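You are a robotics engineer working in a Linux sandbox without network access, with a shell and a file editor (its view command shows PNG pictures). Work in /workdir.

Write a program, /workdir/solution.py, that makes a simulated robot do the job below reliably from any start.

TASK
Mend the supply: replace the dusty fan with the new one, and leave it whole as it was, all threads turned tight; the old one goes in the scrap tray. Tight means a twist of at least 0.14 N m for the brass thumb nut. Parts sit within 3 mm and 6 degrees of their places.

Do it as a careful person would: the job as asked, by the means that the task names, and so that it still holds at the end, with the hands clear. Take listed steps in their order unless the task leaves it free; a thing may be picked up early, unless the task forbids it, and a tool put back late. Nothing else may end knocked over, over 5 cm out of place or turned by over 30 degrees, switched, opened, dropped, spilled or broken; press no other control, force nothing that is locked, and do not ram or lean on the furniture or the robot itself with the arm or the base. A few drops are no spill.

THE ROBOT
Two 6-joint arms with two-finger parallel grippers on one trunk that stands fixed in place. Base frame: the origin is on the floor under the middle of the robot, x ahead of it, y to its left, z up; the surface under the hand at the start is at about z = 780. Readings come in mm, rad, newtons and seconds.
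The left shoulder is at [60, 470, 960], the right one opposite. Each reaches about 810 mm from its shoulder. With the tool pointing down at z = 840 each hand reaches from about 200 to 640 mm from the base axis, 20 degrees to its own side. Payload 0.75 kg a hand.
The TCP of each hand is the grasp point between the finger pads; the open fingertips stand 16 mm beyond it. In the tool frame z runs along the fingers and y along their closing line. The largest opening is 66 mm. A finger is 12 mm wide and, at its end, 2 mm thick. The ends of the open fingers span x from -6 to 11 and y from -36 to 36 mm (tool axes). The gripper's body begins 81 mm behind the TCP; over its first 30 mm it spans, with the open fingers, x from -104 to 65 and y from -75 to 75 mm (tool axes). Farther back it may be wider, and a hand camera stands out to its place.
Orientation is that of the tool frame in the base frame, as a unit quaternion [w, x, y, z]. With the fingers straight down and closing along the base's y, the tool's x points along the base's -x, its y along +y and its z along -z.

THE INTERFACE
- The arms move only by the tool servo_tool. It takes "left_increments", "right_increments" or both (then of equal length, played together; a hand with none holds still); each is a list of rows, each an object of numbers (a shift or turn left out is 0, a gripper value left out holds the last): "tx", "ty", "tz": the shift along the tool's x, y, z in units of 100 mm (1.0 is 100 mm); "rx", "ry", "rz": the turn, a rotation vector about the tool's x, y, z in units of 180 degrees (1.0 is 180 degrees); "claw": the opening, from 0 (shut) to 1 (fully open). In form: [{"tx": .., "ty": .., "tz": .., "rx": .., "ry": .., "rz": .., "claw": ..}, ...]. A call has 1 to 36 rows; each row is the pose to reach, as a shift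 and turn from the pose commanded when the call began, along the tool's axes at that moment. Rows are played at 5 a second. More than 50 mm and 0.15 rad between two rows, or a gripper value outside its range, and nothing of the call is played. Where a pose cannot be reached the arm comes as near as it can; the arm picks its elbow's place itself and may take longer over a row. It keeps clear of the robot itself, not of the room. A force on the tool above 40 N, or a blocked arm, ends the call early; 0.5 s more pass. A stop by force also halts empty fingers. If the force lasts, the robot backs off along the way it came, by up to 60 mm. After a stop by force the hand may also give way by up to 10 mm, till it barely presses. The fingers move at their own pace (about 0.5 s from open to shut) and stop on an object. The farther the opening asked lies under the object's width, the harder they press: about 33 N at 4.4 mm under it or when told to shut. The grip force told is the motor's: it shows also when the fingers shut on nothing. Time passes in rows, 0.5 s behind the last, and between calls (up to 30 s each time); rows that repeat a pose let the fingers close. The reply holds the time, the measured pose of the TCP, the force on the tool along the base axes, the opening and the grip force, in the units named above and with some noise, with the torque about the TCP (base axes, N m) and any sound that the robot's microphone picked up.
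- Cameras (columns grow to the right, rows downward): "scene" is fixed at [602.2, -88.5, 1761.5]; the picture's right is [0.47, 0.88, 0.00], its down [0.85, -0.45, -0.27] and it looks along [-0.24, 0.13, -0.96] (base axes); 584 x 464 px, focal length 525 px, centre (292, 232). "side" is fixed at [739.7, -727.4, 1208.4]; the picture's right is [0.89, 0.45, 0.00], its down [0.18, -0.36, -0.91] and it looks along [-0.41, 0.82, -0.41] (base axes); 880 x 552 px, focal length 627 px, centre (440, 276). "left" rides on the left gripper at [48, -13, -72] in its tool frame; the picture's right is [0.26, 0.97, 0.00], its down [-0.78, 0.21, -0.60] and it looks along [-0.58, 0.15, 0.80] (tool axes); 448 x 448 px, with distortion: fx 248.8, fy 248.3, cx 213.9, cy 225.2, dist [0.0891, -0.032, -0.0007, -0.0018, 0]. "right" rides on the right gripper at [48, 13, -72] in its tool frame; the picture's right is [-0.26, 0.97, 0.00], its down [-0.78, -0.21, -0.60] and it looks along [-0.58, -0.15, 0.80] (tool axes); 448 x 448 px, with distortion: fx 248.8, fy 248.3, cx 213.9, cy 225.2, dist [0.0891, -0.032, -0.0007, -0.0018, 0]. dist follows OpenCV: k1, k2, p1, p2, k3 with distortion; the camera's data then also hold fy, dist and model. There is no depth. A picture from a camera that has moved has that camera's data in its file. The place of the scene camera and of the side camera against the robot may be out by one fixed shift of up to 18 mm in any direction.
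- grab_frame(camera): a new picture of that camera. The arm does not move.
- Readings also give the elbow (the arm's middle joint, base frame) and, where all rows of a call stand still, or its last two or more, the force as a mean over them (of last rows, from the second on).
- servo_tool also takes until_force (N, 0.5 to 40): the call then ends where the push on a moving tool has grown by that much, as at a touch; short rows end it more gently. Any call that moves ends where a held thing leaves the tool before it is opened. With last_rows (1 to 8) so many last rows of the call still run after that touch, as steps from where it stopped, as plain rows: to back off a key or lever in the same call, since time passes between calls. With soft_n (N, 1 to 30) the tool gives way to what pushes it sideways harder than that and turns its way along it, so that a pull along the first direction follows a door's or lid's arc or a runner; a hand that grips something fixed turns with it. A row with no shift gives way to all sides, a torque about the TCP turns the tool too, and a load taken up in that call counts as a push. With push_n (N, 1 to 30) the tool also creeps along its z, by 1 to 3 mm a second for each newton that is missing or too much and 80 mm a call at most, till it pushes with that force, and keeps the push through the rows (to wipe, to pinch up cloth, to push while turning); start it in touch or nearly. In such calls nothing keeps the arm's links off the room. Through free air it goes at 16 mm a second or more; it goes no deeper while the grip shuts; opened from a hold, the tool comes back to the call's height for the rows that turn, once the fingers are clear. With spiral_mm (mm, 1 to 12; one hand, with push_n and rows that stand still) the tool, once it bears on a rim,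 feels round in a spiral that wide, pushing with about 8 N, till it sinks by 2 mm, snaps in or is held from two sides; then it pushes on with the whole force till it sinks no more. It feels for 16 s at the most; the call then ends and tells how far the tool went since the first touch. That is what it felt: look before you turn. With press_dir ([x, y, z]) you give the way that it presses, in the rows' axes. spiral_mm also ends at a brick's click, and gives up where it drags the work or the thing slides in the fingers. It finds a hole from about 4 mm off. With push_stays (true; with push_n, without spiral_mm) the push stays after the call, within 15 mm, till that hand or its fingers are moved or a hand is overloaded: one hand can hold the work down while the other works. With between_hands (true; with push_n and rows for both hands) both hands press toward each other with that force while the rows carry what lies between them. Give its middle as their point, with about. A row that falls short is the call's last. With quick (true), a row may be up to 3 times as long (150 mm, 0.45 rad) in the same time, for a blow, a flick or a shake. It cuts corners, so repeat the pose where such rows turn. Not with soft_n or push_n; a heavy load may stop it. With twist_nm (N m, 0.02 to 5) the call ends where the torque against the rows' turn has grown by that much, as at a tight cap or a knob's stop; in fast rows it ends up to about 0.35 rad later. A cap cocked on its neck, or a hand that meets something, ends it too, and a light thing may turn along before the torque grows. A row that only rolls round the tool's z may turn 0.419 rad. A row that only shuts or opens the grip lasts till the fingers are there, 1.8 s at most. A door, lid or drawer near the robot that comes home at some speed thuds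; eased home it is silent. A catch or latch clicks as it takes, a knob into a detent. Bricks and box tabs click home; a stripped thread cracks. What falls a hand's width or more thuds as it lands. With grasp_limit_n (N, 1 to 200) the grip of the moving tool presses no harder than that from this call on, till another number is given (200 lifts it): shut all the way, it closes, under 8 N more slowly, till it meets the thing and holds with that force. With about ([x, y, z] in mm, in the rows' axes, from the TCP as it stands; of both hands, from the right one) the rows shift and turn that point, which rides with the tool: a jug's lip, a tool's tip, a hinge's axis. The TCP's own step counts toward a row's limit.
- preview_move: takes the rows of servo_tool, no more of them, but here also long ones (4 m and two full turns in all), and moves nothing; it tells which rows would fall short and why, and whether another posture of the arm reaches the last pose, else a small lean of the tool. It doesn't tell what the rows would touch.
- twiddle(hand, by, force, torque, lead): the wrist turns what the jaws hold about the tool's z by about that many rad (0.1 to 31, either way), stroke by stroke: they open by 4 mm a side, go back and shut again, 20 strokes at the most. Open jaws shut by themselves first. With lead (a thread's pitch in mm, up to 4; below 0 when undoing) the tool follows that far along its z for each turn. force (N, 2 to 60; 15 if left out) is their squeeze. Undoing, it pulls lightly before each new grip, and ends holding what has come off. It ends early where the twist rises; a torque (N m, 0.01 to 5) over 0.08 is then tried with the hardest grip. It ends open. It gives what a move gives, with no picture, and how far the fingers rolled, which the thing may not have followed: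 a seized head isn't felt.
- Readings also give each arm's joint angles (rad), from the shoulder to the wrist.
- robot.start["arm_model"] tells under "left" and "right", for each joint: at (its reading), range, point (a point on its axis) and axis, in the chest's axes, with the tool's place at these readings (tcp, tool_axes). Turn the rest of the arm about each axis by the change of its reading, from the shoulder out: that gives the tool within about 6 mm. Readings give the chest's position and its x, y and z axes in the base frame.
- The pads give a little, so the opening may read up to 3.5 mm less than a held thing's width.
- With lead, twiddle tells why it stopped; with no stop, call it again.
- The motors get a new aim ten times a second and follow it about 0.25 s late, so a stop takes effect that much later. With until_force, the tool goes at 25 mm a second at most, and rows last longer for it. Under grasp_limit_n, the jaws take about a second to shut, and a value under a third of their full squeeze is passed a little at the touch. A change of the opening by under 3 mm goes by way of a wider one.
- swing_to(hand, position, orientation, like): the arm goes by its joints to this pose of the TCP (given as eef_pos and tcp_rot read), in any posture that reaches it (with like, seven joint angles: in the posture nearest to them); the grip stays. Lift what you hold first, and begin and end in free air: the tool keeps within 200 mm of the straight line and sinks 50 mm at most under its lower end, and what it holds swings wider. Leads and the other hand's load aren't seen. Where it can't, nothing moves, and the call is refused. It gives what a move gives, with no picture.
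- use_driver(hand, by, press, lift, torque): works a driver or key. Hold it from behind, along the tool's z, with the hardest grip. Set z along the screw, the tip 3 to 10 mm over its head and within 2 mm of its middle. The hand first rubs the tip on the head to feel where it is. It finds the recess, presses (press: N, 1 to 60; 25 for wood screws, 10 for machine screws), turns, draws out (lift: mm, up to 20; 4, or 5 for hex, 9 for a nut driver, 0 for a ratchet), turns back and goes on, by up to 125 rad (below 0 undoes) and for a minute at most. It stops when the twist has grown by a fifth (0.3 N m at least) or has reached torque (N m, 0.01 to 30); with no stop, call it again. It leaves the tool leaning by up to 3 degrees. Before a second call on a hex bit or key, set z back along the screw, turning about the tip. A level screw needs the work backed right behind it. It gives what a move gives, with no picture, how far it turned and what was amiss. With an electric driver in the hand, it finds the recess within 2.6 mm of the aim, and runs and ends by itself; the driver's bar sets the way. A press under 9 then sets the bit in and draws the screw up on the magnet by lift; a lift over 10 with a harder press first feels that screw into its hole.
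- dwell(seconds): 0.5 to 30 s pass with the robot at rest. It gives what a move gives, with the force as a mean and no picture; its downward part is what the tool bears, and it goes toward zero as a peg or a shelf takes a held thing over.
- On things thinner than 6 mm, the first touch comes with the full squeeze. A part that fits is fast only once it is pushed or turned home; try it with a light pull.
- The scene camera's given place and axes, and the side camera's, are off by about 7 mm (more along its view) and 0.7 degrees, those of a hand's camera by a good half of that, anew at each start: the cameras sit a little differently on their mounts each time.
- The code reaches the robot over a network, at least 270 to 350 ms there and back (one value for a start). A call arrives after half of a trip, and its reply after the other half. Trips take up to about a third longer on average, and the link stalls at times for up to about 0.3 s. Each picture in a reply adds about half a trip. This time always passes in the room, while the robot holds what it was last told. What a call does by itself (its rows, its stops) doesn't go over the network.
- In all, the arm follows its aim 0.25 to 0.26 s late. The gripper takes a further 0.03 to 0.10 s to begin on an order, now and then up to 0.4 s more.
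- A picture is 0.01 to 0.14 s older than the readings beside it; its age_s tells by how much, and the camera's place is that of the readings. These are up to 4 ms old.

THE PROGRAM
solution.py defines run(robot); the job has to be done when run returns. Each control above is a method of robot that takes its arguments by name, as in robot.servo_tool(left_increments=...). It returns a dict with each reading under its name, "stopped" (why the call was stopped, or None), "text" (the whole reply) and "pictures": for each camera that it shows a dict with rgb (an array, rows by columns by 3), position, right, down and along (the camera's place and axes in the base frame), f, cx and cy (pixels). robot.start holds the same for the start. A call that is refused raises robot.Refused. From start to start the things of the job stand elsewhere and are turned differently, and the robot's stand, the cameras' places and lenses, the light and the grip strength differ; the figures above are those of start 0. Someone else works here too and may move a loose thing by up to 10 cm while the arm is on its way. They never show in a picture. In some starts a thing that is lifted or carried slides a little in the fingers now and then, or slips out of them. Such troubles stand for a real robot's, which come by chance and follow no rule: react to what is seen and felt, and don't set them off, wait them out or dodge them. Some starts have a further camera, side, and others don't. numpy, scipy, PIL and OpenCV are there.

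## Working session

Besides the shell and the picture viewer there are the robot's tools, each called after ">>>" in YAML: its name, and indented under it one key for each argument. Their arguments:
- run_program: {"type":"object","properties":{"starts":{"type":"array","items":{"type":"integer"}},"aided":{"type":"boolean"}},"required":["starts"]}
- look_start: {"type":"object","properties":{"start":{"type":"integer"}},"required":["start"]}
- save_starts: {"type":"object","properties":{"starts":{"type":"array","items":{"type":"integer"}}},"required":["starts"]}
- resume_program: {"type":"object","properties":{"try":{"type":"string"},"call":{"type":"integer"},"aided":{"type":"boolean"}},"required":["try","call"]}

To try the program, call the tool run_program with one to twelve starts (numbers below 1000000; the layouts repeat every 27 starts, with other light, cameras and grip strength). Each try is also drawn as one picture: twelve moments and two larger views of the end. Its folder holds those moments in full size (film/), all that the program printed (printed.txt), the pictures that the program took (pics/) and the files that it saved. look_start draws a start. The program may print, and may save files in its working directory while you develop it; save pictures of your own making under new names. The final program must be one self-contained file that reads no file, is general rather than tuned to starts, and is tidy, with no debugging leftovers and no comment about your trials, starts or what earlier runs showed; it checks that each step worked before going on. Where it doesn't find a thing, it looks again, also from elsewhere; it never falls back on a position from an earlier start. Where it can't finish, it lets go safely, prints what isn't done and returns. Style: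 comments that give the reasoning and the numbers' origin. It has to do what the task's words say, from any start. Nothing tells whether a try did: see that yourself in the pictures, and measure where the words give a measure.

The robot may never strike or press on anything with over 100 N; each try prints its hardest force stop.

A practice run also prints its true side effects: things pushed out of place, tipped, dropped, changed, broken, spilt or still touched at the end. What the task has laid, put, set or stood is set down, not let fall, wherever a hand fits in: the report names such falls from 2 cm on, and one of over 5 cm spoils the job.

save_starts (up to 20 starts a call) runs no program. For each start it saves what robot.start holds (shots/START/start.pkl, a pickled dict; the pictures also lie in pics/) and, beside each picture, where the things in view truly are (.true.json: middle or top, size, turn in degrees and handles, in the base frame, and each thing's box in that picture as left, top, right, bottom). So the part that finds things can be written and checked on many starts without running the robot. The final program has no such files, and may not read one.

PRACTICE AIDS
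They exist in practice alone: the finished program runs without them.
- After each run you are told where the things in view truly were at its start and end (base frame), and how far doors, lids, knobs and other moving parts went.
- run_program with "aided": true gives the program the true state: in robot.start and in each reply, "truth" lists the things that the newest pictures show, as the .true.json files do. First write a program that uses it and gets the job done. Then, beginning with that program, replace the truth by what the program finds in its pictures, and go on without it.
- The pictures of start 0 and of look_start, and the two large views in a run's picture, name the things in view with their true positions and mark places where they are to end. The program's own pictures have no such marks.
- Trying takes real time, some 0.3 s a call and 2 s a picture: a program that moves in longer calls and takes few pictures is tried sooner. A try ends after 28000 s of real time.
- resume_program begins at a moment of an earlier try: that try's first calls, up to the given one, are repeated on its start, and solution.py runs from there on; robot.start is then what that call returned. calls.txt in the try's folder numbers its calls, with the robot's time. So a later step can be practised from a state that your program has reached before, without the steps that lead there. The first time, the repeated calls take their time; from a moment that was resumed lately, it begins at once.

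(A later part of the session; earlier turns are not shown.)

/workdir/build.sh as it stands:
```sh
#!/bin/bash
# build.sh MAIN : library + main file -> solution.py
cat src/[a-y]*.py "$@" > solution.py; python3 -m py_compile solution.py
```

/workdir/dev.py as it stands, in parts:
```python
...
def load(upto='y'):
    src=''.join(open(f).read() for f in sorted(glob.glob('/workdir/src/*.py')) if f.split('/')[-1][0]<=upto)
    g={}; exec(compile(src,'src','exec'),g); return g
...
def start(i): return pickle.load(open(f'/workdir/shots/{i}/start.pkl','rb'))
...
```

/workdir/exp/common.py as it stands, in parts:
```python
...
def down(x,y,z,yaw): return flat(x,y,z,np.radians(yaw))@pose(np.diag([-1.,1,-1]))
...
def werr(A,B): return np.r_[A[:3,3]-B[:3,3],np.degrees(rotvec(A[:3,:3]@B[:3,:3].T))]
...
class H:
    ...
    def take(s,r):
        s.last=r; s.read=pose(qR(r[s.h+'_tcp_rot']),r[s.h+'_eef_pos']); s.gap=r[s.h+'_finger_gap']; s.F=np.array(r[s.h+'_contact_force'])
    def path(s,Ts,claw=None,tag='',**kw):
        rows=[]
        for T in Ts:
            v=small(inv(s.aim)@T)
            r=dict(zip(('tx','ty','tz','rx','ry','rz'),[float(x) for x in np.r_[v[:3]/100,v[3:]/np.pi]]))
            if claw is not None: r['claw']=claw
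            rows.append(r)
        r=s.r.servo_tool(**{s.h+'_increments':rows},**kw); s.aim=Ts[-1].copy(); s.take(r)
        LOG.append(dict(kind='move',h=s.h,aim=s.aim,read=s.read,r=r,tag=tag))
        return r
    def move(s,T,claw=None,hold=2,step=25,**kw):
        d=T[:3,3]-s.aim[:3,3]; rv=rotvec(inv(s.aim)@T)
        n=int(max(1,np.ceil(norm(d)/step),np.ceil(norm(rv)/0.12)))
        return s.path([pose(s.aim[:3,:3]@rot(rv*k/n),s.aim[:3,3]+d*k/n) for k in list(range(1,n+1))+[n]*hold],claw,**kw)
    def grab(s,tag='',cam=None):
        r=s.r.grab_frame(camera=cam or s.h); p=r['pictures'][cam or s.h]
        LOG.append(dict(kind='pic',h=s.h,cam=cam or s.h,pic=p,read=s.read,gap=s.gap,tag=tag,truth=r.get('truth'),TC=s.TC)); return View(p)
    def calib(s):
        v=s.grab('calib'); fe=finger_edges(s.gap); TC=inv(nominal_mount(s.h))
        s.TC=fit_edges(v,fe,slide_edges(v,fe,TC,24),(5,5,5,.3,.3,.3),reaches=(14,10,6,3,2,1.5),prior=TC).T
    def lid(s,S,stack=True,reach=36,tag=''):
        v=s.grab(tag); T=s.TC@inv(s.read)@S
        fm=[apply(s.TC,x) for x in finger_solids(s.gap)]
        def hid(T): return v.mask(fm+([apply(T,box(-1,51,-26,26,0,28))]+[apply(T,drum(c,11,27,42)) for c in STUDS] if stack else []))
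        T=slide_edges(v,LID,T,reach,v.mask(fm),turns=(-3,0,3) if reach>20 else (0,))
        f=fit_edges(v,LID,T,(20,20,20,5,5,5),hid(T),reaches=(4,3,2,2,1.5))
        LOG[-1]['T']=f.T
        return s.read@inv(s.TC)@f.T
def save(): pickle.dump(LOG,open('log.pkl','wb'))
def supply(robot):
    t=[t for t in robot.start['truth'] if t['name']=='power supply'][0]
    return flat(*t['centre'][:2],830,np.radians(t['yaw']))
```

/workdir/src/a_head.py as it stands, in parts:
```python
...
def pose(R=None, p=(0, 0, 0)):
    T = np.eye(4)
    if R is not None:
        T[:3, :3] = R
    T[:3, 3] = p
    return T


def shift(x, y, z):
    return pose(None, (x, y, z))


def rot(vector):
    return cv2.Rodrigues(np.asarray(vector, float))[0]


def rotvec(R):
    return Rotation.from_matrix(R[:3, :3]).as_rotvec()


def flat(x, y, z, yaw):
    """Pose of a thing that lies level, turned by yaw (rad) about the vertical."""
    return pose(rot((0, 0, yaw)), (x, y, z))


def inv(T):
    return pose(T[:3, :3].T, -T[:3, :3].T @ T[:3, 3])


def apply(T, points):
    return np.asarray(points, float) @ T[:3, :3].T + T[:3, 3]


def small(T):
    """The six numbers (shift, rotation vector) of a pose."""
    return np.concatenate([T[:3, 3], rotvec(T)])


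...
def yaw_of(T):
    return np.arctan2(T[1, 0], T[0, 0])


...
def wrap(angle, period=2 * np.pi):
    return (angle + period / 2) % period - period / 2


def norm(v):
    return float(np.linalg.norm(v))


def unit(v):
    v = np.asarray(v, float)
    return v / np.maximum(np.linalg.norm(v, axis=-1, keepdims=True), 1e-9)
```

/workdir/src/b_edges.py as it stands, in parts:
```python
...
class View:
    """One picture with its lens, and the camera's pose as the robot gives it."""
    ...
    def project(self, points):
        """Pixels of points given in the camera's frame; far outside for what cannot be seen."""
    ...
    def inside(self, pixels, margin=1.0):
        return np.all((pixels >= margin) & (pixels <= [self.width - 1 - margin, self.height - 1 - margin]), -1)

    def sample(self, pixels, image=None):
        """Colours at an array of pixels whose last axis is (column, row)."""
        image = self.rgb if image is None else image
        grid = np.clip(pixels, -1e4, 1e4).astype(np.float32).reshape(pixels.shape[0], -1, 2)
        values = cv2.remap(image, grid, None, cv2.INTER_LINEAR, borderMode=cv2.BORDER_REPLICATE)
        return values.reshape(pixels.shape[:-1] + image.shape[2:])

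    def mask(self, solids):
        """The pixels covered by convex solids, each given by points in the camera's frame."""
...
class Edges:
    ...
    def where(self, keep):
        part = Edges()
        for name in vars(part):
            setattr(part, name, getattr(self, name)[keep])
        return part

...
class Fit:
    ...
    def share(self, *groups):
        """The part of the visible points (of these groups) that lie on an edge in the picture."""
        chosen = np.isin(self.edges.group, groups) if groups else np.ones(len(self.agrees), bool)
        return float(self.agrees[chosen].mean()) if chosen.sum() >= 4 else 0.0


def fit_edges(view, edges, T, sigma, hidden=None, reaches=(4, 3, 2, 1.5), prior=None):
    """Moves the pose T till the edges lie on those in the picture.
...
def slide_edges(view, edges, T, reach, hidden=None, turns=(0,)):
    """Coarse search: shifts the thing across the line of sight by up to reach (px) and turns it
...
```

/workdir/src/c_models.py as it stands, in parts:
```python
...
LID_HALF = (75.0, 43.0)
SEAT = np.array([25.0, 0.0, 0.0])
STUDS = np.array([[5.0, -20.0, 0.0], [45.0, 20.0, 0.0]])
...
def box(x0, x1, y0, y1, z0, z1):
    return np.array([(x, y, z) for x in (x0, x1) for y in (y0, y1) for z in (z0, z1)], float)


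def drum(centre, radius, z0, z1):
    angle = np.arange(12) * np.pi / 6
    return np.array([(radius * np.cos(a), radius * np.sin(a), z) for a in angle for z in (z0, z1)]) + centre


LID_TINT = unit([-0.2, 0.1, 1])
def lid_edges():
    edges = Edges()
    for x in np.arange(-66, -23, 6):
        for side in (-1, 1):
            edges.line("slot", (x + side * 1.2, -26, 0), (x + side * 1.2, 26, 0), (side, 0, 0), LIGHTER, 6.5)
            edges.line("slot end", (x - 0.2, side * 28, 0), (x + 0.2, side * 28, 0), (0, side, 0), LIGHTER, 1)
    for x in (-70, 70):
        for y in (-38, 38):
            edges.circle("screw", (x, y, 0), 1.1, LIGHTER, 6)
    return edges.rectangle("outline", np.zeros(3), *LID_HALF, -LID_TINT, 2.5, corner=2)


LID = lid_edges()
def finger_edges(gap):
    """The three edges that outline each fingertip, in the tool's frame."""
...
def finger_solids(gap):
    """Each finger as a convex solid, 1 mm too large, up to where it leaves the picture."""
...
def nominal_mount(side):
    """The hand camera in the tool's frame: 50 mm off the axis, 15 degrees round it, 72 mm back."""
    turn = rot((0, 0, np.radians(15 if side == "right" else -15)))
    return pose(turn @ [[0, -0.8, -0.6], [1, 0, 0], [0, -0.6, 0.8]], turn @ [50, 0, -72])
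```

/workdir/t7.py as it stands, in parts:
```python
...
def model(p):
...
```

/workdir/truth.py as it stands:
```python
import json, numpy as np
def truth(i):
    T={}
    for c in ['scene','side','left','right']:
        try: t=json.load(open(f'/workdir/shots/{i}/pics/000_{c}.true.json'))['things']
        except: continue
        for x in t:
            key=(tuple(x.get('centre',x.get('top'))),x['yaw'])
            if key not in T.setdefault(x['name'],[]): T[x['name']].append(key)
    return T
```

```bash
cd /workdir; python3 - <<'E'
s=open('src/c_models.py').read()
s=s.replace("for x in (-70, 70)","for x in (-69, 69)").replace("for y in (-38, 38)","for y in (-37, 37)").replace("(x, y, 0), 1.1,","(x, y, 0), 1.3,").replace("*LID_HALF, -LID_TINT","73.8, 41.8, -LID_TINT")
open('src/c_models.py','w').write(s)
E
cat > src/d_kin.py <<'E'

# ---------------------------------------------------------------------------------------------
# The arm's kinematics
# ---------------------------------------------------------------------------------------------

class Chain:
    """Forward and inverse kinematics of one arm, from the model that the robot gives."""

    def __init__(self, model, chest):
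        self.used = [i for i, axis in enumerate(model["axis"]) if norm(axis) > 0.5]
        self.at = np.array(model["at"])[self.used]
        self.range = np.array(model["range"])[self.used]
        self.points = apply(chest, np.array(model["point"])[self.used])
        self.axes = unit(np.array(model["axis"])[self.used] @ chest[:3, :3].T)
        u, _, vt = np.linalg.svd(np.array(model["tool_axes"]).T)
        self.tool = chest @ pose(u @ vt, model["tcp"])
        self.shoulder = self.points[1]
        self.span = norm(self.points[2] - self.points[1]) + norm(self.points[4] - self.points[2])
        self.hand_length = norm(self.tool[:3, 3] - self.points[4])

    def forward(self, q):
        """The tool's pose and the Jacobian (shift and turn in base axes for each joint)."""
        T, points, axes = np.eye(4), [], []
        for angle, point, axis in zip(q - self.at, self.points, self.axes):
            points.append(apply(T, point))
            axes.append(T[:3, :3] @ axis)
            R = rot(axis * angle)
            T = T @ pose(R, point - R @ point)
        T = T @ self.tool
        return T, np.hstack([np.cross(axes, T[:3, 3] - points), axes]).T

    def inverse(self, T, q):
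        """The joint angles next to q that give the pose T (whatever their ranges), or None."""
        q = np.array(q, float)
        for _ in range(40):
            now, jacobian = self.forward(q)
            error = difference(T, now)
            if norm(error[:3]) < 0.005 and norm(error[3:]) < 2e-5:
                return q
            step = np.linalg.lstsq(jacobian, error, rcond=None)[0]
            q += step * min(1, 0.3 / np.abs(step).max())
        return None

    def slack(self, T):
        """By how many mm the arm could still stretch with the tool at T."""
        return self.span - norm(T[:3, 3] - self.hand_length * T[:3, 2] - self.shoulder)


def difference(A, B):
    """From pose B to pose A: the shift and the rotation vector, in the axes that they are given in."""
    return np.concatenate([A[:3, 3] - B[:3, 3], rotvec(A[:3, :3] @ B[:3, :3].T)])


def moved(T, d):
    """The pose that lies by the difference d from T."""
    return pose(rot(d[3:]) @ T[:3, :3], T[:3, 3] + d[:3])

E
cat > exp/e3.py <<'E'
def run(robot):
    try: main(robot)
    finally: save()
def main(robot):
    L,R=H(robot,'left'),H(robot,'right')
    S=supply(robot); c=apply(S,SEAT)
    ch=Chain(robot.start['arm_model']['right'],pose(np.array(robot.start['chest axes']).T,robot.start['chest position']))
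    print(ch.span,ch.hand_length)
    L.move(down(340,300,1010,0)); R.calib()
    R.move(down(c[0],c[1],1000,-44))
    G=down(c[0],c[1],915,-44); R.move(G); R.lid(S,tag='a')
    q0=ch.inverse(G,ch.at)
    def go(dq,hold=1):
        T=ch.forward(q0+dq)[0]; R.path([T]*(1+hold))
        q=ch.inverse(R.read,q0); print(((dq)*1000).round(1),'|',((q-q0)*1000).round(1),'|',((np.array(R.last['right_joint angles'])[ch.used]-q0)*1000).round(0),werr(R.read,G)[:3],R.F)
    for a in list(range(0,13))+list(range(12,-13,-1))+list(range(-12,1,2)):
        go(np.ones(6)*a*0.001)
        if a in (12,-12): R.lid(S,tag='b',reach=10)
    print('steps')
    for a in (20,20,20,0,0,0,-20,-20,-20,0,0,0): go(np.ones(6)*a*0.001,hold=0)
    R.move(down(c[0],c[1],1000,-44))
E
./build.sh exp/common.py exp/e3.py
```

```text
(no output)
```

>>> run_program:
  starts: [0]
  aided: true

```text
start 0: the program ran to its end; ended at 85 s after 67 calls; force stops 0; side effects: none; picture: runs/005_start0/film.png
truly, at the start (base frame, mm): power supply middle [368.0, -54.0, 822.0], turned -134.0 degrees; new fan middle [567.0, 233.0, 790.0], turned -159.0 degrees; fan guard middle [351.0, -72.0, 853.0], turned -134.0 degrees; brass thumb nut middle [350.0, -43.0, 864.0], turned -134.0 degrees; brass thumb nut middle [351.0, -100.0, 864.0], turned -134.0 degrees; dusty fan middle [351.0, -72.0, 840.0], turned -134.0 degrees; scrap top [492.0, -252.0, 784.0], turned -71.0 degrees; scrap tray middle [492.0, -252.0, 794.0], turned -71.0 degrees
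truly, at the end (base frame, mm): power supply middle [368.0, -54.0, 822.0], turned -134.0 degrees; new fan middle [567.0, 233.0, 790.0], turned -159.0 degrees; fan guard middle [351.0, -72.0, 853.0], turned -134.0 degrees; brass thumb nut middle [350.0, -43.0, 864.0], turned -134.0 degrees; brass thumb nut middle [351.0, -100.0, 864.0], turned -134.0 degrees; dusty fan middle [351.0, -72.0, 840.0], turned -134.0 degrees; scrap top [492.0, -252.0, 784.0], turned -71.0 degrees; scrap tray middle [492.0, -252.0, 794.0], turned -71.0 degrees
1.] [ 8.57 -0.72  0.2 ] [ 1.9  4.1 -4. ]
[-12. -12. -12. -12. -12. -12.] | [ -8.9   7.2 -14.4 -15.9  -5.  -12.3] | [ -8.   7. -14. -17.  -5. -11.] [ 8.77 -0.72  0.7 ] [ 2.9  3.  -1.7]
[-10. -10. -10. -10. -10. -10.] | [ -8.2   8.3 -18.1 -17.3  -5.  -11.2] | [ -8.   7. -14. -17.  -8. -11.] [9.27 0.08 1.2 ] [ 5.4  7.  -1.2]
[-8. -8. -8. -8. -8. -8.] | [ -8.4   6.1 -15.  -14.8  -7.3 -12. ] | [ -8.   7. -14. -15.  -7. -11.] [8.77 0.08 1.4 ] [ 2.   2.4 -2. ]
[-6. -6. -6. -6. -6. -6.] | [ -5.2   7.4 -15.9 -13.4   3.1  -9.9] | [ -5.   5. -14. -15.   2.  -9.] [ 6.17 -0.32  1.  ] [-2.3 -3.2 -2.1]
[-4. -4. -4. -4. -4. -4.] | [ -3.8   6.2 -13.9 -13.    0.3  -2.3] | [ -5.   5. -14. -13.   0.  -2.] [5.57 0.18 1.  ] [4.6 5.3 0.7]
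[-2. -2. -2. -2. -2. -2.] | [ -2.4   5.3 -12.3 -13.   -0.3  -1. ] | [ -3.   5. -14. -13.   2.  -2.] [4.87 0.38 1.  ] [ 0.7  0.3 -0.2]
[0. 0. 0. 0. 0. 0.] | [ -0.2   7.6 -11.8  -5.5   9.1   2. ] | [-1.  5. -9. -4.  7.  0.] [ 1.57  0.18 -0.3 ] [1.3 0.8 1.5]
steps
[20. 20. 20. 20. 20. 20.] | [25.  15.9 10.6  8.6 18.5 26.3] | [25. 14. 12.  9. 16. 26.] [-15.63   1.98 -10.7 ] [-0.8  1.3  2.9]
[20. 20. 20. 20. 20. 20.] | [25.2 14.3 18.3 12.2 15.1 27.4] | [25. 14. 17. 13. 16. 26.] [-17.13   1.28 -12.1 ] [0.9 1.9 3.1]
[20. 20. 20. 20. 20. 20.] | [25.5 15.4 17.2 11.8 17.1 27.8] | [25. 14. 17. 13. 16. 26.] [-17.23   1.18 -12.3 ] [0.5 0.6 2.8]
[0. 0. 0. 0. 0. 0.] | [ 3.8 16.4  3.7 -4.5  5.6  3.9] | [ 4. 16.  5. -4.  4.  3.] [-2.53 -1.82 -9.1 ] [-0.2 -0.5 -3.2]
[0. 0. 0. 0. 0. 0.] | [ 4.  14.8  5.7 -5.  -1.   4.3] | [ 4. 14.  5. -4.  0.  3.] [-2.03 -1.12 -8.9 ] [ 2.9  3.9 -1.3]
[0. 0. 0. 0. 0. 0.] | [ 3.8 14.8  5.  -5.  -0.3  4.1] | [ 4. 14.  5. -4.  0.  3.] [-1.93 -1.12 -8.7 ] [ 1.8  4.3 -1.6]
[-20. -20. -20. -20. -20. -20.] | [-14.7   1.   -5.8 -21.7 -17.3 -10.1] | [-15.  -0.  -5. -24. -17.  -9.] [12.17 -2.82  1.3 ] [ 1.1  2.2 -4.7]
[-20. -20. -20. -20. -20. -20.] | [-14.6   0.1  -7.4 -23.2 -17.3  -9.8] | [-15.  -0.  -7. -24. -17.  -9.] [12.67 -2.62  2.2 ] [ 1.   2.8 -5.7]
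[-20. -20. -20. -20. -20. -20.] | [-14.7   0.2  -9.2 -23.2 -15.6  -9.8] | [-15.  -0.  -7. -24. -17.  -9.] [12.77 -2.52  2.7 ] [ 2.   2.4 -4.9]
[0. 0. 0. 0. 0. 0.] | [ 2.6 -1.9  3.9 -9.  -8.3  1.3] | [ 2. -2.  4. -8. -8.  0.] [ 0.77  0.28 -0.2 ] [4.  6.2 1. ]
[0. 0. 0. 0. 0. 0.] | [ 2.2 -1.   4.8 -7.5 -7.7  0.5] | [ 2. -2.  5. -8. -8.  0.] [ 0.47 -0.02 -0.9 ] [3.2 5.3 1.5]
[0. 0. 0. 0. 0. 0.] | [ 2.2 -1.4  5.8 -7.5 -8.3  0.5] | [ 2. -2.  7. -8. -8.  0.] [ 0.37 -0.12 -1.  ] [4.  5.6 1.9]
```

```bash
cd /workdir; cut -c1-170 runs/005_start0/printed.txt | head -36
```

```text
605.888740476037 199.72288301635749
[0. 0. 0. 0. 0. 0.] | [-2.2 -3.1 -4.7 -2.5  1.  -7. ] | [-3. -3. -5. -3.  2. -7.] [1.97 0.08 2.9 ] [-0.3  1.3  3.4]
[1. 1. 1. 1. 1. 1.] | [-2.2 -1.4 -6.2 -3.   2.7 -7. ] | [-3. -2. -5. -3.  0. -7.] [ 2.07 -0.02  2.5 ] [-2.8 -2.1  2.6]
[2. 2. 2. 2. 2. 2.] | [-1.9 -1.3 -4.3 -3.   0.8 -6.6] | [-3. -2. -3. -3.  0. -7.] [ 1.87 -0.02  1.9 ] [1.7 0.6 3.1]
[3. 3. 3. 3. 3. 3.] | [-0.1 -1.5  0.5 -2.   0.5  1.2] | [ 1. -2. -0. -3.  0.  2.] [ 0.27 -0.42  0.6 ] [-1.  -2.1  2.1]
[4. 4. 4. 4. 4. 4.] | [ 2.8  2.1 -1.4 -3.5  4.7  4.5] | [ 2.  2. -0. -3.  4.  3.] [-0.93 -0.12 -0.6 ] [-2.5 -3.6  1.6]
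[5. 5. 5. 5. 5. 5.] | [ 4.1  2.8 -0.6 -2.   5.6  5.4] | [ 4.  2.  2. -3.  4.  3.] [-1.93  0.08 -1.2 ] [-2.  -3.7  2.3]
[6. 6. 6. 6. 6. 6.] | [ 4.3  4.   2.2 -3.   5.5  5.9] | [ 4.  4.  4. -3.  4.  3.] [-2.33 -0.62 -2.6 ] [ 0.7 -0.1  2.7]
[7. 7. 7. 7. 7. 7.] | [ 5.3  3.8  3.3 -3.   4.6  5.1] | [ 4.  4.  5. -3.  4.  3.] [-2.83 -0.42 -2.8 ] [2.6 2.4 2.8]
[8. 8. 8. 8. 8. 8.] | [ 6.1  3.  12.3 -2.4  2.7  5.7] | [ 6.  4. 12. -3.  4.  5.] [-4.43 -1.82 -5.  ] [-2.9 -4.5  0.4]
[9. 9. 9. 9. 9. 9.] | [ 7.2  2.9 12.2 -1.4  7.2  3.9] | [ 8.  4. 12. -3.  9.  5.] [-5.53 -2.12 -4.9 ] [-4.3 -6.4 -1.1]
[10. 10. 10. 10. 10. 10.] | [ 9.   4.2 11.  -1.9  9.1  5.9] | [ 9.  4. 12. -3.  9.  7.] [-6.23 -1.72 -5.2 ] [1.3 1.3 2.9]
[11. 11. 11. 11. 11. 11.] | [ 8.9  5.2 12.8  5.7 10.   8.3] | [ 9.  5. 12.  6. 13.  7.] [-7.83 -1.52 -6.2 ] [-3.7 -5.2  1.1]
[12. 12. 12. 12. 12. 12.] | [ 8.5  7.  11.6  6.7 13.9  5.8] | [ 9.  7. 12.  6. 14.  7.] [-8.13 -1.92 -6.7 ] [-3.9 -6.2 -0.3]
[12. 12. 12. 12. 12. 12.] | [ 9.4  9.4 10.1  5.7 16.9  7. ] | [ 9.  9. 11.  6. 16.  7.] [-8.53 -2.02 -7.4 ] [-6.2 -9.3  0.5]
[11. 11. 11. 11. 11. 11.] | [ 9.6 12.1  8.5  5.3 17.6  7.3] | [ 9. 12.  9.  6. 18.  7.] [-8.43 -1.92 -8.3 ] [ -7.7 -10.9  -0.8]
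[10. 10. 10. 10. 10. 10.] | [ 9.5 11.9  8.3  2.7 11.3  7.9] | [ 9. 12.  9.  4. 13.  7.] [-7.23 -1.12 -8.2 ] [-1.4 -1.6  0.2]
[9. 9. 9. 9. 9. 9.] | [ 9.2 13.3  4.4  4.2 16.3  7.2] | [ 9. 12.  7.  4. 14.  7.] [-7.33 -1.02 -7.7 ] [ -7.5 -10.1  -1.5]
[8. 8. 8. 8. 8. 8.] | [ 8.6 13.2  3.4  2.7 14.9  7. ] | [ 9. 12.  5.  2. 13.  7.] [-6.53 -0.92 -7.4 ] [-4.8 -5.9 -0.5]
[7. 7. 7. 7. 7. 7.] | [ 8.5 12.9  3.2  3.2 13.5  6.7] | [ 9. 12.  5.  2. 13.  7.] [-6.33 -0.62 -7.2 ] [-7.  -9.  -1.4]
[6. 6. 6. 6. 6. 6.] | [ 9.3 11.8  0.8  1.7 14.5  7.9] | [ 9. 12. -0.  2. 16.  7.] [-6.13 -0.12 -6.  ] [-5.8 -7.5 -2. ]
[5. 5. 5. 5. 5. 5.] | [ 8.7 12.7 -0.3  0.1 12.4  7.7] | [ 9. 12. -0. -1. 13.  7.] [-5.23  0.08 -6.1 ] [-0.2 -0.6  0.3]
[4. 4. 4. 4. 4. 4.] | [ 6.9 12.6 -0.5  0.1 12.7  7.8] | [ 8. 12. -0. -1. 13.  7.] [-4.53 -0.42 -6.  ] [-1.  -0.5  0.2]
[3. 3. 3. 3. 3. 3.] | [ 7.  13.4 -0.6 -1.9  3.3  6.5] | [ 8. 12. -0. -3.  4.  7.] [-3.13  0.88 -6.4 ] [3.1 5.4 1.4]
[2. 2. 2. 2. 2. 2.] | [ 6.8 13.1 -0.1 -1.9  3.1  8.2] | [ 6. 12. -0. -3.  4.  7.] [-3.13  0.78 -6.4 ] [ 0.9  2.  -0.1]
[1. 1. 1. 1. 1. 1.] | [ 4.5 12.3  0.6 -2.5  5.1  6. ] | [ 4. 12. -0. -3.  6.  5.] [-2.43 -0.42 -6.2 ] [-5.  -6.2 -2.6]
[0. 0. 0. 0. 0. 0.] | [ 1.9 12.6 -1.1 -3.5  2.1  3.7] | [ 2. 12. -0. -4.  2.  3.] [-0.63 -0.42 -5.9 ] [3.6 4.6 0.1]
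[-1. -1. -1. -1. -1. -1.] | [ 1.8 12.7 -1.8 -3.5  2.8  3.5] | [ 2. 12. -0. -4.  2.  3.] [-0.53 -0.42 -5.7 ] [-0.2 -0.4 -3.3]
[-2. -2. -2. -2. -2. -2.] | [ 1.2 12.5 -1.6 -6.   4.1  3.6] | [ 1. 12. -2. -4.  4.  2.] [-0.13 -1.12 -5.7 ] [ 2.8  3.8 -2.2]
[-3. -3. -3. -3. -3. -3.] | [-0.  11.4 -0.4 -5.5  2.1  4.1] | [-1. 12. -2. -4.  4.  2.] [ 0.37 -1.32 -5.5 ] [ 1.8  4.4 -0.8]
[-4. -4. -4. -4. -4. -4.] | [-1.8 10.9 -0.7 -3.5 -4.9 -0.1] | [-1. 11. -2. -4. -3.  2.] [ 1.67 -0.42 -5.2 ] [ 5.5  6.5 -1.5]
[-5. -5. -5. -5. -5. -5.] | [-3.7 11.6 -3.2 -3.5 -3.1 -1.9] | [-3. 11. -2. -6. -3.  0.] [ 2.57 -0.72 -4.8 ] [-2.5 -2.4 -3.9]
[-6. -6. -6. -6. -6. -6.] | [-3.7 12.5 -8.6 -5.5  0.9 -1.4] | [-3. 11. -5. -6. -1.  0.] [ 3.27 -0.42 -3.7 ] [-3.  -3.6 -5. ]
[-7. -7. -7. -7. -7. -7.] | [-4.2 10.4 -8.4 -5.5 -5.4 -8.3] | [-5. 11. -7. -6. -5. -9.] [ 4.27  0.48 -2.7 ] [ 5.   7.6 -1.8]
[-8. -8. -8. -8. -8. -8.] | [-5.9 10.8 -9.  -5.5 -5.2 -9.9] | [ -6.  11.  -7.  -6.  -5. -11.] [ 4.97  0.08 -2.7 ] [ 1.4  2.3 -3.3]
[-9. -9. -9. -9. -9. -9.] | [ -6.8   9.6 -13.2  -4.9  -1.8 -11. ] | [ -6.   9. -12.  -6.  -1. -12.] [ 5.57  0.28 -0.9 ] [-2.6 -2.2 -4.1]
```

```bash
cd /workdir; cat > t8.py <<'E'
from dev import *
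import sys
L=pickle.load(open('runs/005_start0/log.pkl','rb')); s=start(0)
ch=Chain(s['arm_model']['right'],pose(np.array(s['chest axes']).T,s['chest position']))
X=[];Y=[]
for l in L:
    if l['kind']=='move' and l['h']=='right':
        r=l['r']; q=np.array(r['right_joint angles'])[ch.used]; qa=ch.inverse(l['aim'],q); J=ch.forward(q)[1]; J[:3]/=1000
        tau=J.T@np.r_[r['right_contact_force'],r['right_ft_torque']]
        X.append((qa-q)*1000); Y.append(tau)
X=np.array(X);Y=np.array(Y)
for j in range(6):
    a=np.polyfit(X[:,j],Y[:,j],1); print(j,'kp',round(-a[0]*1000,1),'b',a[1].round(3),'res mrad',(np.std(Y[:,j]-np.polyval(a,X[:,j]))/abs(a[0])).round(2),'lag range',X[:,j].min().round(1),X[:,j].max().round(1))
E
python3 t8.py
```

```text
0 kp 34.6 b 0.014 res mrad 6.57 lag range -6.2 4.8
1 kp 99.5 b -0.357 res mrad 8.05 lag range -21.2 6.8
2 kp 46.3 b 0.275 res mrad 36.04 lag range -14.9 12.1
3 kp 24.6 b 0.155 res mrad 5.19 lag range -3.1 12.9
4 kp 62.6 b -0.086 res mrad 16.29 lag range -10.1 7.9
5 kp 3.8 b 0.001 res mrad 8.92 lag range -11.4 8.6
```

```bash
cd /workdir
cat > src/e_arm.py <<'E'

# ---------------------------------------------------------------------------------------------
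# One arm: moving it, and knowing where its tool truly is
# ---------------------------------------------------------------------------------------------

class Trouble(Exception):
    """A step did not work, and the job cannot go on as planned."""


DOWN = pose(np.diag([-1.0, 1.0, -1.0]))     # the tool over a level frame, fingers down
FULL_GAP = 66.0
TIP = 15.2


class Arm:
    def __init__(self, robot, side, latest):
        self.robot, self.side, self.latest = robot, side, latest
        chest = pose(np.array(latest["chest axes"]).T, latest["chest position"])
        self.chain = Chain(latest["arm_model"][side], chest)
        self.aim = self.read
        self.error = np.zeros(6)                # from the read pose to the true one
        self.mount = inv(nominal_mount(side))   # the tool in the camera's frame

    def reading(self, name):
        return np.array(self.latest[f"{self.side}_{name}"], float)

    @property
    def read(self):
        w, x, y, z = self.reading("tcp_rot")
        return pose(Rotation.from_quat([x, y, z, w]).as_matrix(), self.reading("eef_pos"))

    @property
    def joints(self):
        return self.reading("joint angles")[self.chain.used]

    @property
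    def gap(self):
        return float(self.reading("finger_gap"))

    @property
    def tool(self):
        return moved(self.read, self.error)

    @property
    def camera(self):
        return self.tool @ inv(self.mount)

    def as_read(self, T):
        return moved(T, -self.error)

    def call(self, control, **arguments):
        reply = getattr(self.robot, control)(**arguments)
        self.latest.update(reply)
        return reply

    def play(self, aims, gap=None, **options):
        """Plays the poses as rows.  True if they all ran; else the aim is where the tool stands."""
        for first in range(0, len(aims), 36):
            rows = []
            for aim in aims[first:first + 36]:
                step = small(inv(self.aim) @ aim) / np.repeat([100, np.pi], 3)
                rows.append(dict(zip(("tx", "ty", "tz", "rx", "ry", "rz"), step.tolist())))
                if gap is not None:
                    rows[-1]["claw"] = float(np.clip(gap / FULL_GAP, 0, 1))
            reply = self.call("servo_tool", **{f"{self.side}_increments": rows}, **options)
            if reply["stopped"] or "out of reach" in reply["text"] or "push_n" in options:
                self.aim = self.read
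                return False
            self.aim = aim
        return True

    def way(self, goal, step):
        """Poses from the present aim to another, no more than step (mm) apart, easing in and out.

        The wrist goes in a straight line, which stays within reach if both ends do, and the hand
        rolls whichever way keeps its last joint within range."""
        start, length = self.aim, self.chain.hand_length
        swing = np.cross(start[:3, 2], goal[:3, 2])
        swing = unit(swing) * np.arctan2(norm(swing), start[:3, 2] @ goal[:3, 2])
        roll = rotvec((rot(swing) @ start[:3, :3]).T @ goal[:3, :3])[2]
        wrists = [T[:3, 3] - length * T[:3, 2] for T in (start, goal)]
        unrolled = self.chain.inverse(pose(rot(swing) @ start[:3, :3], goal[:3, 3]), self.joints)
        if unrolled is not None:
            roll = wrap(unrolled[5] + self.roll_sign * roll) - unrolled[5]
            roll *= self.roll_sign
        travel = max(norm(goal[:3, 3] - start[:3, 3]), norm(wrists[1] - wrists[0]))
        count = int(np.ceil(1.25 * max(travel / step, np.hypot(norm(swing), roll) / 0.13, 0.1)))
        poses = []
        for t in np.arange(1, count + 1) / count:
            t -= 0.25 * np.sin(2 * np.pi * t) / (2 * np.pi)
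            R = rot(swing * t) @ start[:3, :3] @ rot((0, 0, roll * t))
            poses.append(pose(R, wrists[0] + t * (wrists[1] - wrists[0]) + length * R[:, 2]))
        return poses

    @property
    def roll_sign(self):
        return float(np.sign(self.chain.axes[5] @ self.chain.tool[:3, 2]))

    def move(self, goal, gap=None, step=35, **options):
        """To a true pose, as near as the soft joints get at one go (some mm)."""
        poses = self.way(self.as_read(goal), step)
        return self.play(poses + poses[-1:], gap, **options)

    def nudge(self, d, step=6, **options):
        """Shifts and turns the aim by a difference, keeping the lead that it has over the tool."""
        poses = self.way(moved(self.aim, np.asarray(d, float)), step)
        return self.play(poses, **options)

    def settle(self, goal, sideways=0.5, upright=1.0, tries=10):
        """Corrects by the readings till the tool is within the given mm of a true pose."""
        for attempt in range(tries + 1):
            d = difference(goal, self.tool)
            there = norm(d[:2]) < sideways and abs(d[2]) < upright and norm(d[3:]) < np.radians(0.8)
            if there or attempt == tries:
                return there
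            self.nudge(d)

    def set_gap(self, gap, **options):
        self.play([self.aim] * 3, gap, **options)

    def picture(self):
        return View(self.robot.grab_frame(camera=self.side)["pictures"][self.side])

    def fingers(self):
        return [apply(self.mount, solid) for solid in finger_solids(self.gap)]

    def calibrate(self):
        """Finds the tool in the camera's frame from the outline of the open fingers."""
        view, edges, nominal = self.picture(), finger_edges(self.gap), inv(nominal_mount(self.side))
        fit = fit_edges(view, edges, slide_edges(view, edges, nominal, 26), (5, 5, 5, 0.3, 0.3, 0.3),
                        reaches=(14, 10, 6, 3, 2, 1.5), prior=nominal)
        self.mount = fit.T
        return fit.share() > 0.9

    def level_by(self, T, trust=1.0):
        """Corrects the tool's tilt by a level thing seen at T in the camera's frame."""
        normal = (self.camera @ T)[:3, 2]
        self.error[3:] += trust * np.cross(normal, [0, 0, 1])

E
cat > src/f_lid.py <<'E'

def slot_pattern(view, T, hidden):
    """How well the picture's light and dark match the eight slots (a correlation).

    The edges alone fit nearly as well one slot further on; the plain lid at both ends tells."""
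    x, y = np.meshgrid(np.arange(-72, -8, 3), np.arange(-24, 25, 8))
    pixels = view.project(apply(T, np.stack([x, y, 0 * x], -1))).reshape(-1, 2)
    light = ((x % 6 != 0) | (x < -66) | (x > -24)).ravel()
    seen = view.inside(pixels) & (view.sample(pixels, hidden.astype(np.float32)) < 0.01)
    if min(np.sum(seen & light), np.sum(seen & ~light)) < 3:
        return 0.0
    return float(np.corrcoef(view.sample(pixels)[seen].sum(1) + 1e-6 * light[seen], light[seen])[0, 1])


def lid_score(view, fit, hidden):
    ends = fit.edges.group == "outline"
    ends &= np.abs(fit.edges.across[:, 0]) > 0.5
    return (slot_pattern(view, fit.T, hidden) + fit.share("slot") + fit.share("outline")
            + 0.5 * fit.share("screw") + 0.5 * fit.share("slot end")
            + (0.5 * fit.agrees[ends].mean() if ends.sum() > 3 else 0))


def fit_lid(view, guess, in_front, on_lid, wide):
    """The lid's pose in the camera's frame, or None.

    in_front are solids in the camera's frame and on_lid solids in the lid's that hide part of it."""
    def hidden(T):
        return view.mask(in_front + [apply(T, solid) for solid in on_lid])

    outline = LID.where(LID.group == "outline")
    sigma = (20, 20, 10, 4, 4, 4) if wide else (4, 4, 4, 1.5, 1.5, 1.5)
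    starts = [guess]
    if wide:
        starts += [slide_edges(view, edges, guess, 45, view.mask(in_front), turns=(-6, -3, 0, 3, 6))
                   for edges in (outline, LID)]
    fits = []
    for T in starts:
        cover = hidden(T)
        rough = fit_edges(view, outline, T, sigma, cover, reaches=(10, 7, 5, 3) if wide else (6, 4, 3)).T
        for start in [T] + [rough @ shift(x, 0, 0) for x in ((0, -3, 3, -6, 6, -12, 12) if wide else (0, -3, 3))]:
            cover = hidden(start)
            fit = fit_edges(view, LID, start, (20, 20, 20, 5, 5, 5), cover, reaches=(3, 2, 2, 1.5))
            fits.append((lid_score(view, fit, cover), fit))
    fit = max(fits, key=lambda pair: pair[0])[1]
    cover = hidden(fit.T)
    fit = fit_edges(view, LID, fit.T, (20, 20, 20, 5, 5, 5), cover, reaches=(2, 1.5))
    fit.score = lid_score(view, fit, cover)
    return fit


STACK = [box(-1, 51, -26, 26, 0, 28)] + [drum(stud, 11, 27, 42) for stud in STUDS]
E
cat > exp/common2.py <<'E'
import pickle
np.set_printoptions(precision=2,suppress=True,linewidth=200)
def deg(v): return np.r_[v[:3],np.degrees(v[3:])]
LOG=[]
class Spy:
    def __init__(s,robot): s._r=robot; s.start=robot.start; s.Refused=robot.Refused; s.n=0
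    def __getattr__(s,name):
        def f(**kw):
            r=getattr(s._r,name)(**kw); s.n+=1; LOG.append(dict(n=s.n,name=name,kw=kw,r=r)); return r
        return f
def extra(r):
    return [l for l in r['text'].split('\n') if not any(l.startswith(k) for k in ('time_s','left_','right_','chest','left joints','right joints'))]
def save(): pickle.dump(LOG,open('log.pkl','wb'))
def truth(r,name): return [t for t in r['truth'] if t['name']==name]
def supply(robot):
    t=truth(robot.start,'power supply')[0]
    return flat(*t['centre'][:2],830,np.radians(t['yaw']))
def look(a,S,on=STACK,wide=False,held=()):
    v=a.picture(); f=fit_lid(v,inv(a.camera)@S,a.fingers()+[apply(a.mount,h) for h in held],on,wide)
    LOG[-1].update(T=f.T,mount=a.mount,gap=a.gap)
    a.level_by(f.T); W=a.camera@f.T; a.error[2]+=830-(W@shift(25,0,0))[2,3]
    S2=flat(W[0,3],W[1,3],830,yaw_of(W))
    print('  look',a.robot.n,round(f.score,2),deg(difference(S2@shift(25,0,0),S@shift(25,0,0)))[[0,1,5]],'err',deg(a.error)[2:5])
    return S2
def rep(a,tag,G=None):
    print(tag,a.robot.n,a.latest['time_s'],deg(difference(a.tool,G)) if G is not None else a.tool[:3,3],'F',a.reading('contact_force'),'M',a.reading('ft_torque'),'gap',a.gap,a.reading('grip_force'),a.latest['stopped'],extra(a.latest))
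def run(robot):
    try: main(Spy(robot))
    finally: save()
E
cat > exp/e4.py <<'E'
def main(robot):
    latest=dict(robot.start)
    L,R=Arm(robot,'left',latest),Arm(robot,'right',latest)
    S=supply(robot)
    L.move(flat(340,300,1010,0)@DOWN); print(R.calibrate())
    def at(x,y,z,yaw): return S@flat(x,y,z,np.radians(yaw))@DOWN
    R.move(at(10,0,150,90)); S=look(R,S,wide=True)
    for i in (0,1):
        c=STUDS[i]
        R.move(at(c[0],c[1],80,90),gap=36); S=look(R,S)
        G=at(c[0],c[1],62,90); n=robot.n; print(R.settle(G),robot.n-n); S=look(R,S)
        G=at(c[0],c[1],47,90); n=robot.n; print(R.settle(G),robot.n-n); S=look(R,S)
        G=at(c[0],c[1],47,90); rep(R,'at nut',G)
        R.set_gap(0,grasp_limit_n=15); rep(R,'shut',G); S=look(R,S)
        for k in range(5):
            r=R.call('twiddle',hand='right',by=-31,force=25,lead=-0.7); R.aim=R.read; rep(R,'twiddle',G); print(truth(robot.grab_frame(camera='side'),'brass thumb nut'))
            S=look(R,S,wide=True)
            if R.gap<22: break
        R.nudge([0,0,20,0,0,0]); rep(R,'up',G); S=look(R,S,wide=True); robot.grab_frame(camera='side')
        G=at(-62,(-30,30)[i],75,90); R.move(G); S=look(R,S,wide=True)
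        G=at(-62,(-30,30)[i],24,90); R.move(G); R.settle(G); rep(R,'above',G); S=look(R,S)
        R.nudge([0,0,-7,0,0,0],step=2); rep(R,'down',G); R.set_gap(34); R.nudge([0,0,60,0,0,0],step=15); S=look(R,S); print(truth(robot.grab_frame(camera='side'),'brass thumb nut'))
E
./build.sh exp/common2.py exp/e4.py
```

```text
(no output)
```

>>> run_program:
  starts: [0]
  aided: true

```text
start 0: the program ran to its end; ended at 359 s after 98 calls; force stops 0; side effects: none; picture: runs/006_start0/film.png
truly, at the start (base frame, mm): power supply middle [368.0, -54.0, 822.0], turned -134.0 degrees; new fan middle [567.0, 233.0, 790.0], turned -159.0 degrees; fan guard middle [351.0, -72.0, 853.0], turned -134.0 degrees; brass thumb nut middle [350.0, -43.0, 864.0], turned -134.0 degrees; brass thumb nut middle [351.0, -100.0, 864.0], turned -134.0 degrees; dusty fan middle [351.0, -72.0, 840.0], turned -134.0 degrees; scrap top [492.0, -252.0, 784.0], turned -71.0 degrees; scrap tray middle [492.0, -252.0, 794.0], turned -71.0 degrees
truly, at the end (base frame, mm): power supply middle [388.0, -10.0, 822.0], turned -98.0 degrees; new fan middle [567.0, 233.0, 790.0], turned -159.0 degrees; fan guard middle [384.0, -34.0, 853.0], turned -98.0 degrees; brass thumb nut middle [368.0, -12.0, 865.0], turned -156.0 degrees; brass thumb nut middle [402.0, -57.0, 864.0], turned -104.0 degrees; dusty fan middle [385.0, -34.0, 840.0], turned -98.0 degrees; scrap top [492.0, -252.0, 784.0], turned -71.0 degrees; scrap tray middle [492.0, -252.0, 794.0], turned -71.0 degrees
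 0.0 26.0 None []
  look 57 1.92 [ 3.16 -0.29 -0.5 ] err [3.71 1.81 1.7 ]
down 58 267.1 [0.4  0.69 6.31 1.46 0.01 0.01] F [1.7 3.2 2.9] M [-0.23  0.07  0.02] gap 0.0 25.4 None []
  look 61 4.22 [-0.33 -0.31  0.14] err [-4.24  0.01 -1.35]
[{'name': 'brass thumb nut', 'centre': [332.0, -49.0, 865.0], 'size': [20.0, 20.0, 14.0], 'yaw': -180.0, 'tilt': 0, 'foot_top_z': [858.0, 872.0]}, {'name': 'brass thumb nut', 'centre': [344.0, -104.0, 864.0], 'size': [20.0, 20.0, 14.0], 'yaw': -122.0, 'tilt': 0, 'foot_top_z': [857.0, 871.0]}]
  look 64 4.14 [-2.77  0.48 -0.04] err [-2.28  0.04 -1.09]
True 2
  look 67 4.1 [ 0.29 -0.18  0.04] err [-2.14  0.01 -1.04]
True 2
  look 70 4.12 [-0.56  0.62 -0.13] err [-2.71 -0.05 -0.93]
at nut 70 281.8 [ 0.39 -0.94  0.29  0.28 -0.19 -0.18] F [-3.4 -2.8  1.1] M [ 0.18 -0.11 -0.04] gap 36.1 0.1 None []
shut 71 284.9 [ 0.69 -0.54 -0.51  0.28 -0.19 -0.18] F [0.4 0.2 2.3] M [ 0.02 -0.13  0.01] gap 19.3 12.5 None []
  look 72 4.11 [ 0.01  0.03 -0.27] err [-2.35  0.18 -0.85]
twiddle 73 321.0 [  -1.71   -1.34    0.95   -0.41    0.76 -105.67] F [-1.7 -2.6  1.6] M [-0.16 -0.11  0.01] gap 18.6 22.3 the arm has no room for the strokes ['fingers rolled: -4.119', 'strokes: 5', 'stopped: the arm has no room for the strokes']
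[{'name': 'brass thumb nut', 'centre': [332.0, -50.0, 865.0], 'size': [20.0, 20.0, 14.0], 'yaw': 180.0, 'tilt': 0, 'foot_top_z': [858.0, 872.0]}, {'name': 'brass thumb nut', 'centre': [344.0, -105.0, 864.0], 'size': [20.0, 20.0, 14.0], 'yaw': 116.0, 'tilt': 0, 'foot_top_z': [857.0, 871.0]}]
  look 75 2.84 [-0.21 -0.62 -0.3 ] err [-3.08  0.11 -0.96]
up 76 324.6 [  -6.21   -1.94    6.02   -2.14    0.15 -105.17] F [ -4.   -3.6 -13.5] M [ 0.18 -0.07 -0.03] gap 18.9 16.8 None []
  look 77 2.82 [-4.11 -2.21 -2.34] err [-4.25 -0.12 -1.31]
  look 81 0.57 [18.03  6.96 -5.62] err [-11.43   4.62  -1.84]
above 92 351.8 [ 0.02  1.33  2.17  0.2  -0.26  0.25] F [ -9.8 -14.1  -1.3] M [ 0.17 -0.24 -0.04] gap 0.0 6.4 None []
  look 93 0.41 [ 2.47  1.65 -2.57] err [-10.34   1.45  -4.87]
down 94 354.2 [ 1.72  1.53 -1.84 -2.62 -3.64 -0.05] F [13.8 13.8  7.4] M [-0.13  0.26 -0.02] gap 0.0 6.1 None []
  look 97 0.61 [ 0.77 -3.51  3.03] err [-9.17  1.   -3.09]
[{'name': 'brass thumb nut', 'centre': [368.0, -12.0, 865.0], 'size': [20.0, 20.0, 14.0], 'yaw': -156.0, 'tilt': 0, 'foot_top_z': [858.0, 872.0]}, {'name': 'brass thumb nut', 'centre': [402.0, -57.0, 864.0], 'size': [20.0, 20.0, 14.0], 'yaw': -104.0, 'tilt': 0, 'foot_top_z': [857.0, 871.0]}]
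```

```bash
cd /workdir; cut -c1-520 runs/006_start0/printed.txt | head -24
```

```text
True
  look 4 4.38 [ 0.42 -3.91  1.04] err [-3.02 -0.01 -0.83]
  look 6 4.21 [ 0.76  1.34 -0.19] err [-2.91  0.02 -0.9 ]
False 10
  look 17 4.29 [-0.3   0.21 -0.11] err [-1.89  0.18 -0.9 ]
False 10
  look 28 4.17 [ 0.23  0.91 -0.12] err [-2.67  0.21 -0.88]
at nut 28 35.6 [-1.55  0.06 -2.67 -0.07 -0.03  0.05] F [ 7.4 11.6 -1. ] M [ 0.28 -0.03 -0.03] gap 36.1 0.0 None []
shut 29 38.5 [-3.35  0.26 -3.17 -0.1   0.23  0.56] F [ 0.3  1.9 -1.2] M [ 0.18 -0.22  0.04] gap 19.3 13.3 None []
  look 30 4.26 [-1.84 -0.42  1.56] err [-2.89  0.7  -0.44]
twiddle 31 100.6 [  -6.05   -3.34   -2.59   -0.39    0.25 -101.6 ] F [-3.2 -3.6 -0.7] M [ 0.19 -0.19  0.01] gap 50.6 0.0 None ['fingers rolled: -4.259', 'strokes: 6']
[{'name': 'brass thumb nut', 'centre': [347.0, -45.0, 864.0], 'size': [20.0, 20.0, 14.0], 'yaw': 114.0, 'tilt': 0, 'foot_top_z': [857.0, 871.0]}, {'name': 'brass thumb nut', 'centre': [349.0, -101.0, 864.0], 'size': [20.0, 20.0, 14.0], 'yaw': -132.0, 'tilt': 0, 'foot_top_z': [857.0, 871.0]}]
  look 33 3.36 [-2.34  0.1   1.08] err [-2.55  1.71  0.31]
twiddle 34 185.2 [ -3.75  -1.14  -5.05  -0.53   0.71 -85.43] F [5.3 6.5 1.9] M [-0.26  0.04  0.02] gap 66.0 0.3 None ['fingers rolled: -6.126', 'strokes: 4']
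[{'name': 'brass thumb nut', 'centre': [346.0, -45.0, 865.0], 'size': [20.0, 20.0, 14.0], 'yaw': 99.0, 'tilt': 0, 'foot_top_z': [858.0, 872.0]}, {'name': 'brass thumb nut', 'centre': [349.0, -101.0, 864.0], 'size': [20.0, 20.0, 14.0], 'yaw': -132.0, 'tilt': 0, 'foot_top_z': [857.0, 871.0]}]
  look 36 3.38 [ 1.1  -0.92  0.04] err [-2.58  1.29 -0.88]
twiddle 37 232.2 [ -2.35   3.36   1.72   0.41  -1.28 -84.53] F [5.1 4.7 1.9] M [-0.04  0.33 -0.03] gap 15.4 22.2 the arm has no room for the strokes ['fingers rolled: -1.536', 'strokes: 4', 'stopped: the arm has no room for the strokes']
[{'name': 'brass thumb nut', 'centre': [343.0, -46.0, 865.0], 'size': [20.0, 20.0, 14.0], 'yaw': 177.0, 'tilt': 0, 'foot_top_z': [858.0, 872.0]}, {'name': 'brass thumb nut', 'centre': [348.0, -103.0, 864.0], 'size': [20.0, 20.0, 14.0], 'yaw': -129.0, 'tilt': 0, 'foot_top_z': [857.0, 871.0]}]
  look 39 3.76 [-2.39 -1.82  2.56] err [-2.97  1.15 -0.74]
up 40 236.7 [ -9.25   4.96   9.43  -0.97  -1.5  -83.76] F [5.4 7.8 1.6] M [-0.28  0.07  0.03] gap 0.0 26.0 stopped in row 5 (right hand): the held thing left the tool; the commanded pose is now the measured one ['stopped in row 5 (right hand): the held thing left the tool; the commanded pose is now the measured one']
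  look 41 3.15 [-4.38  3.48  7.15] err [-3.25  1.37 -0.15]
  look 45 4.23 [-3.37 -6.52  0.32] err [-6.43  0.34  1.46]
above 56 264.6 [-0.1  -0.21 -1.53 -0.3  -0.03 -0.08] F [-5.6 -8.8 -1.4] M [ 0.2  -0.19  0.03] gap 0.0 26.0 None []
  look 57 1.92 [ 3.16 -0.29 -0.5 ] err [3.71 1.81 1.7 ]
```

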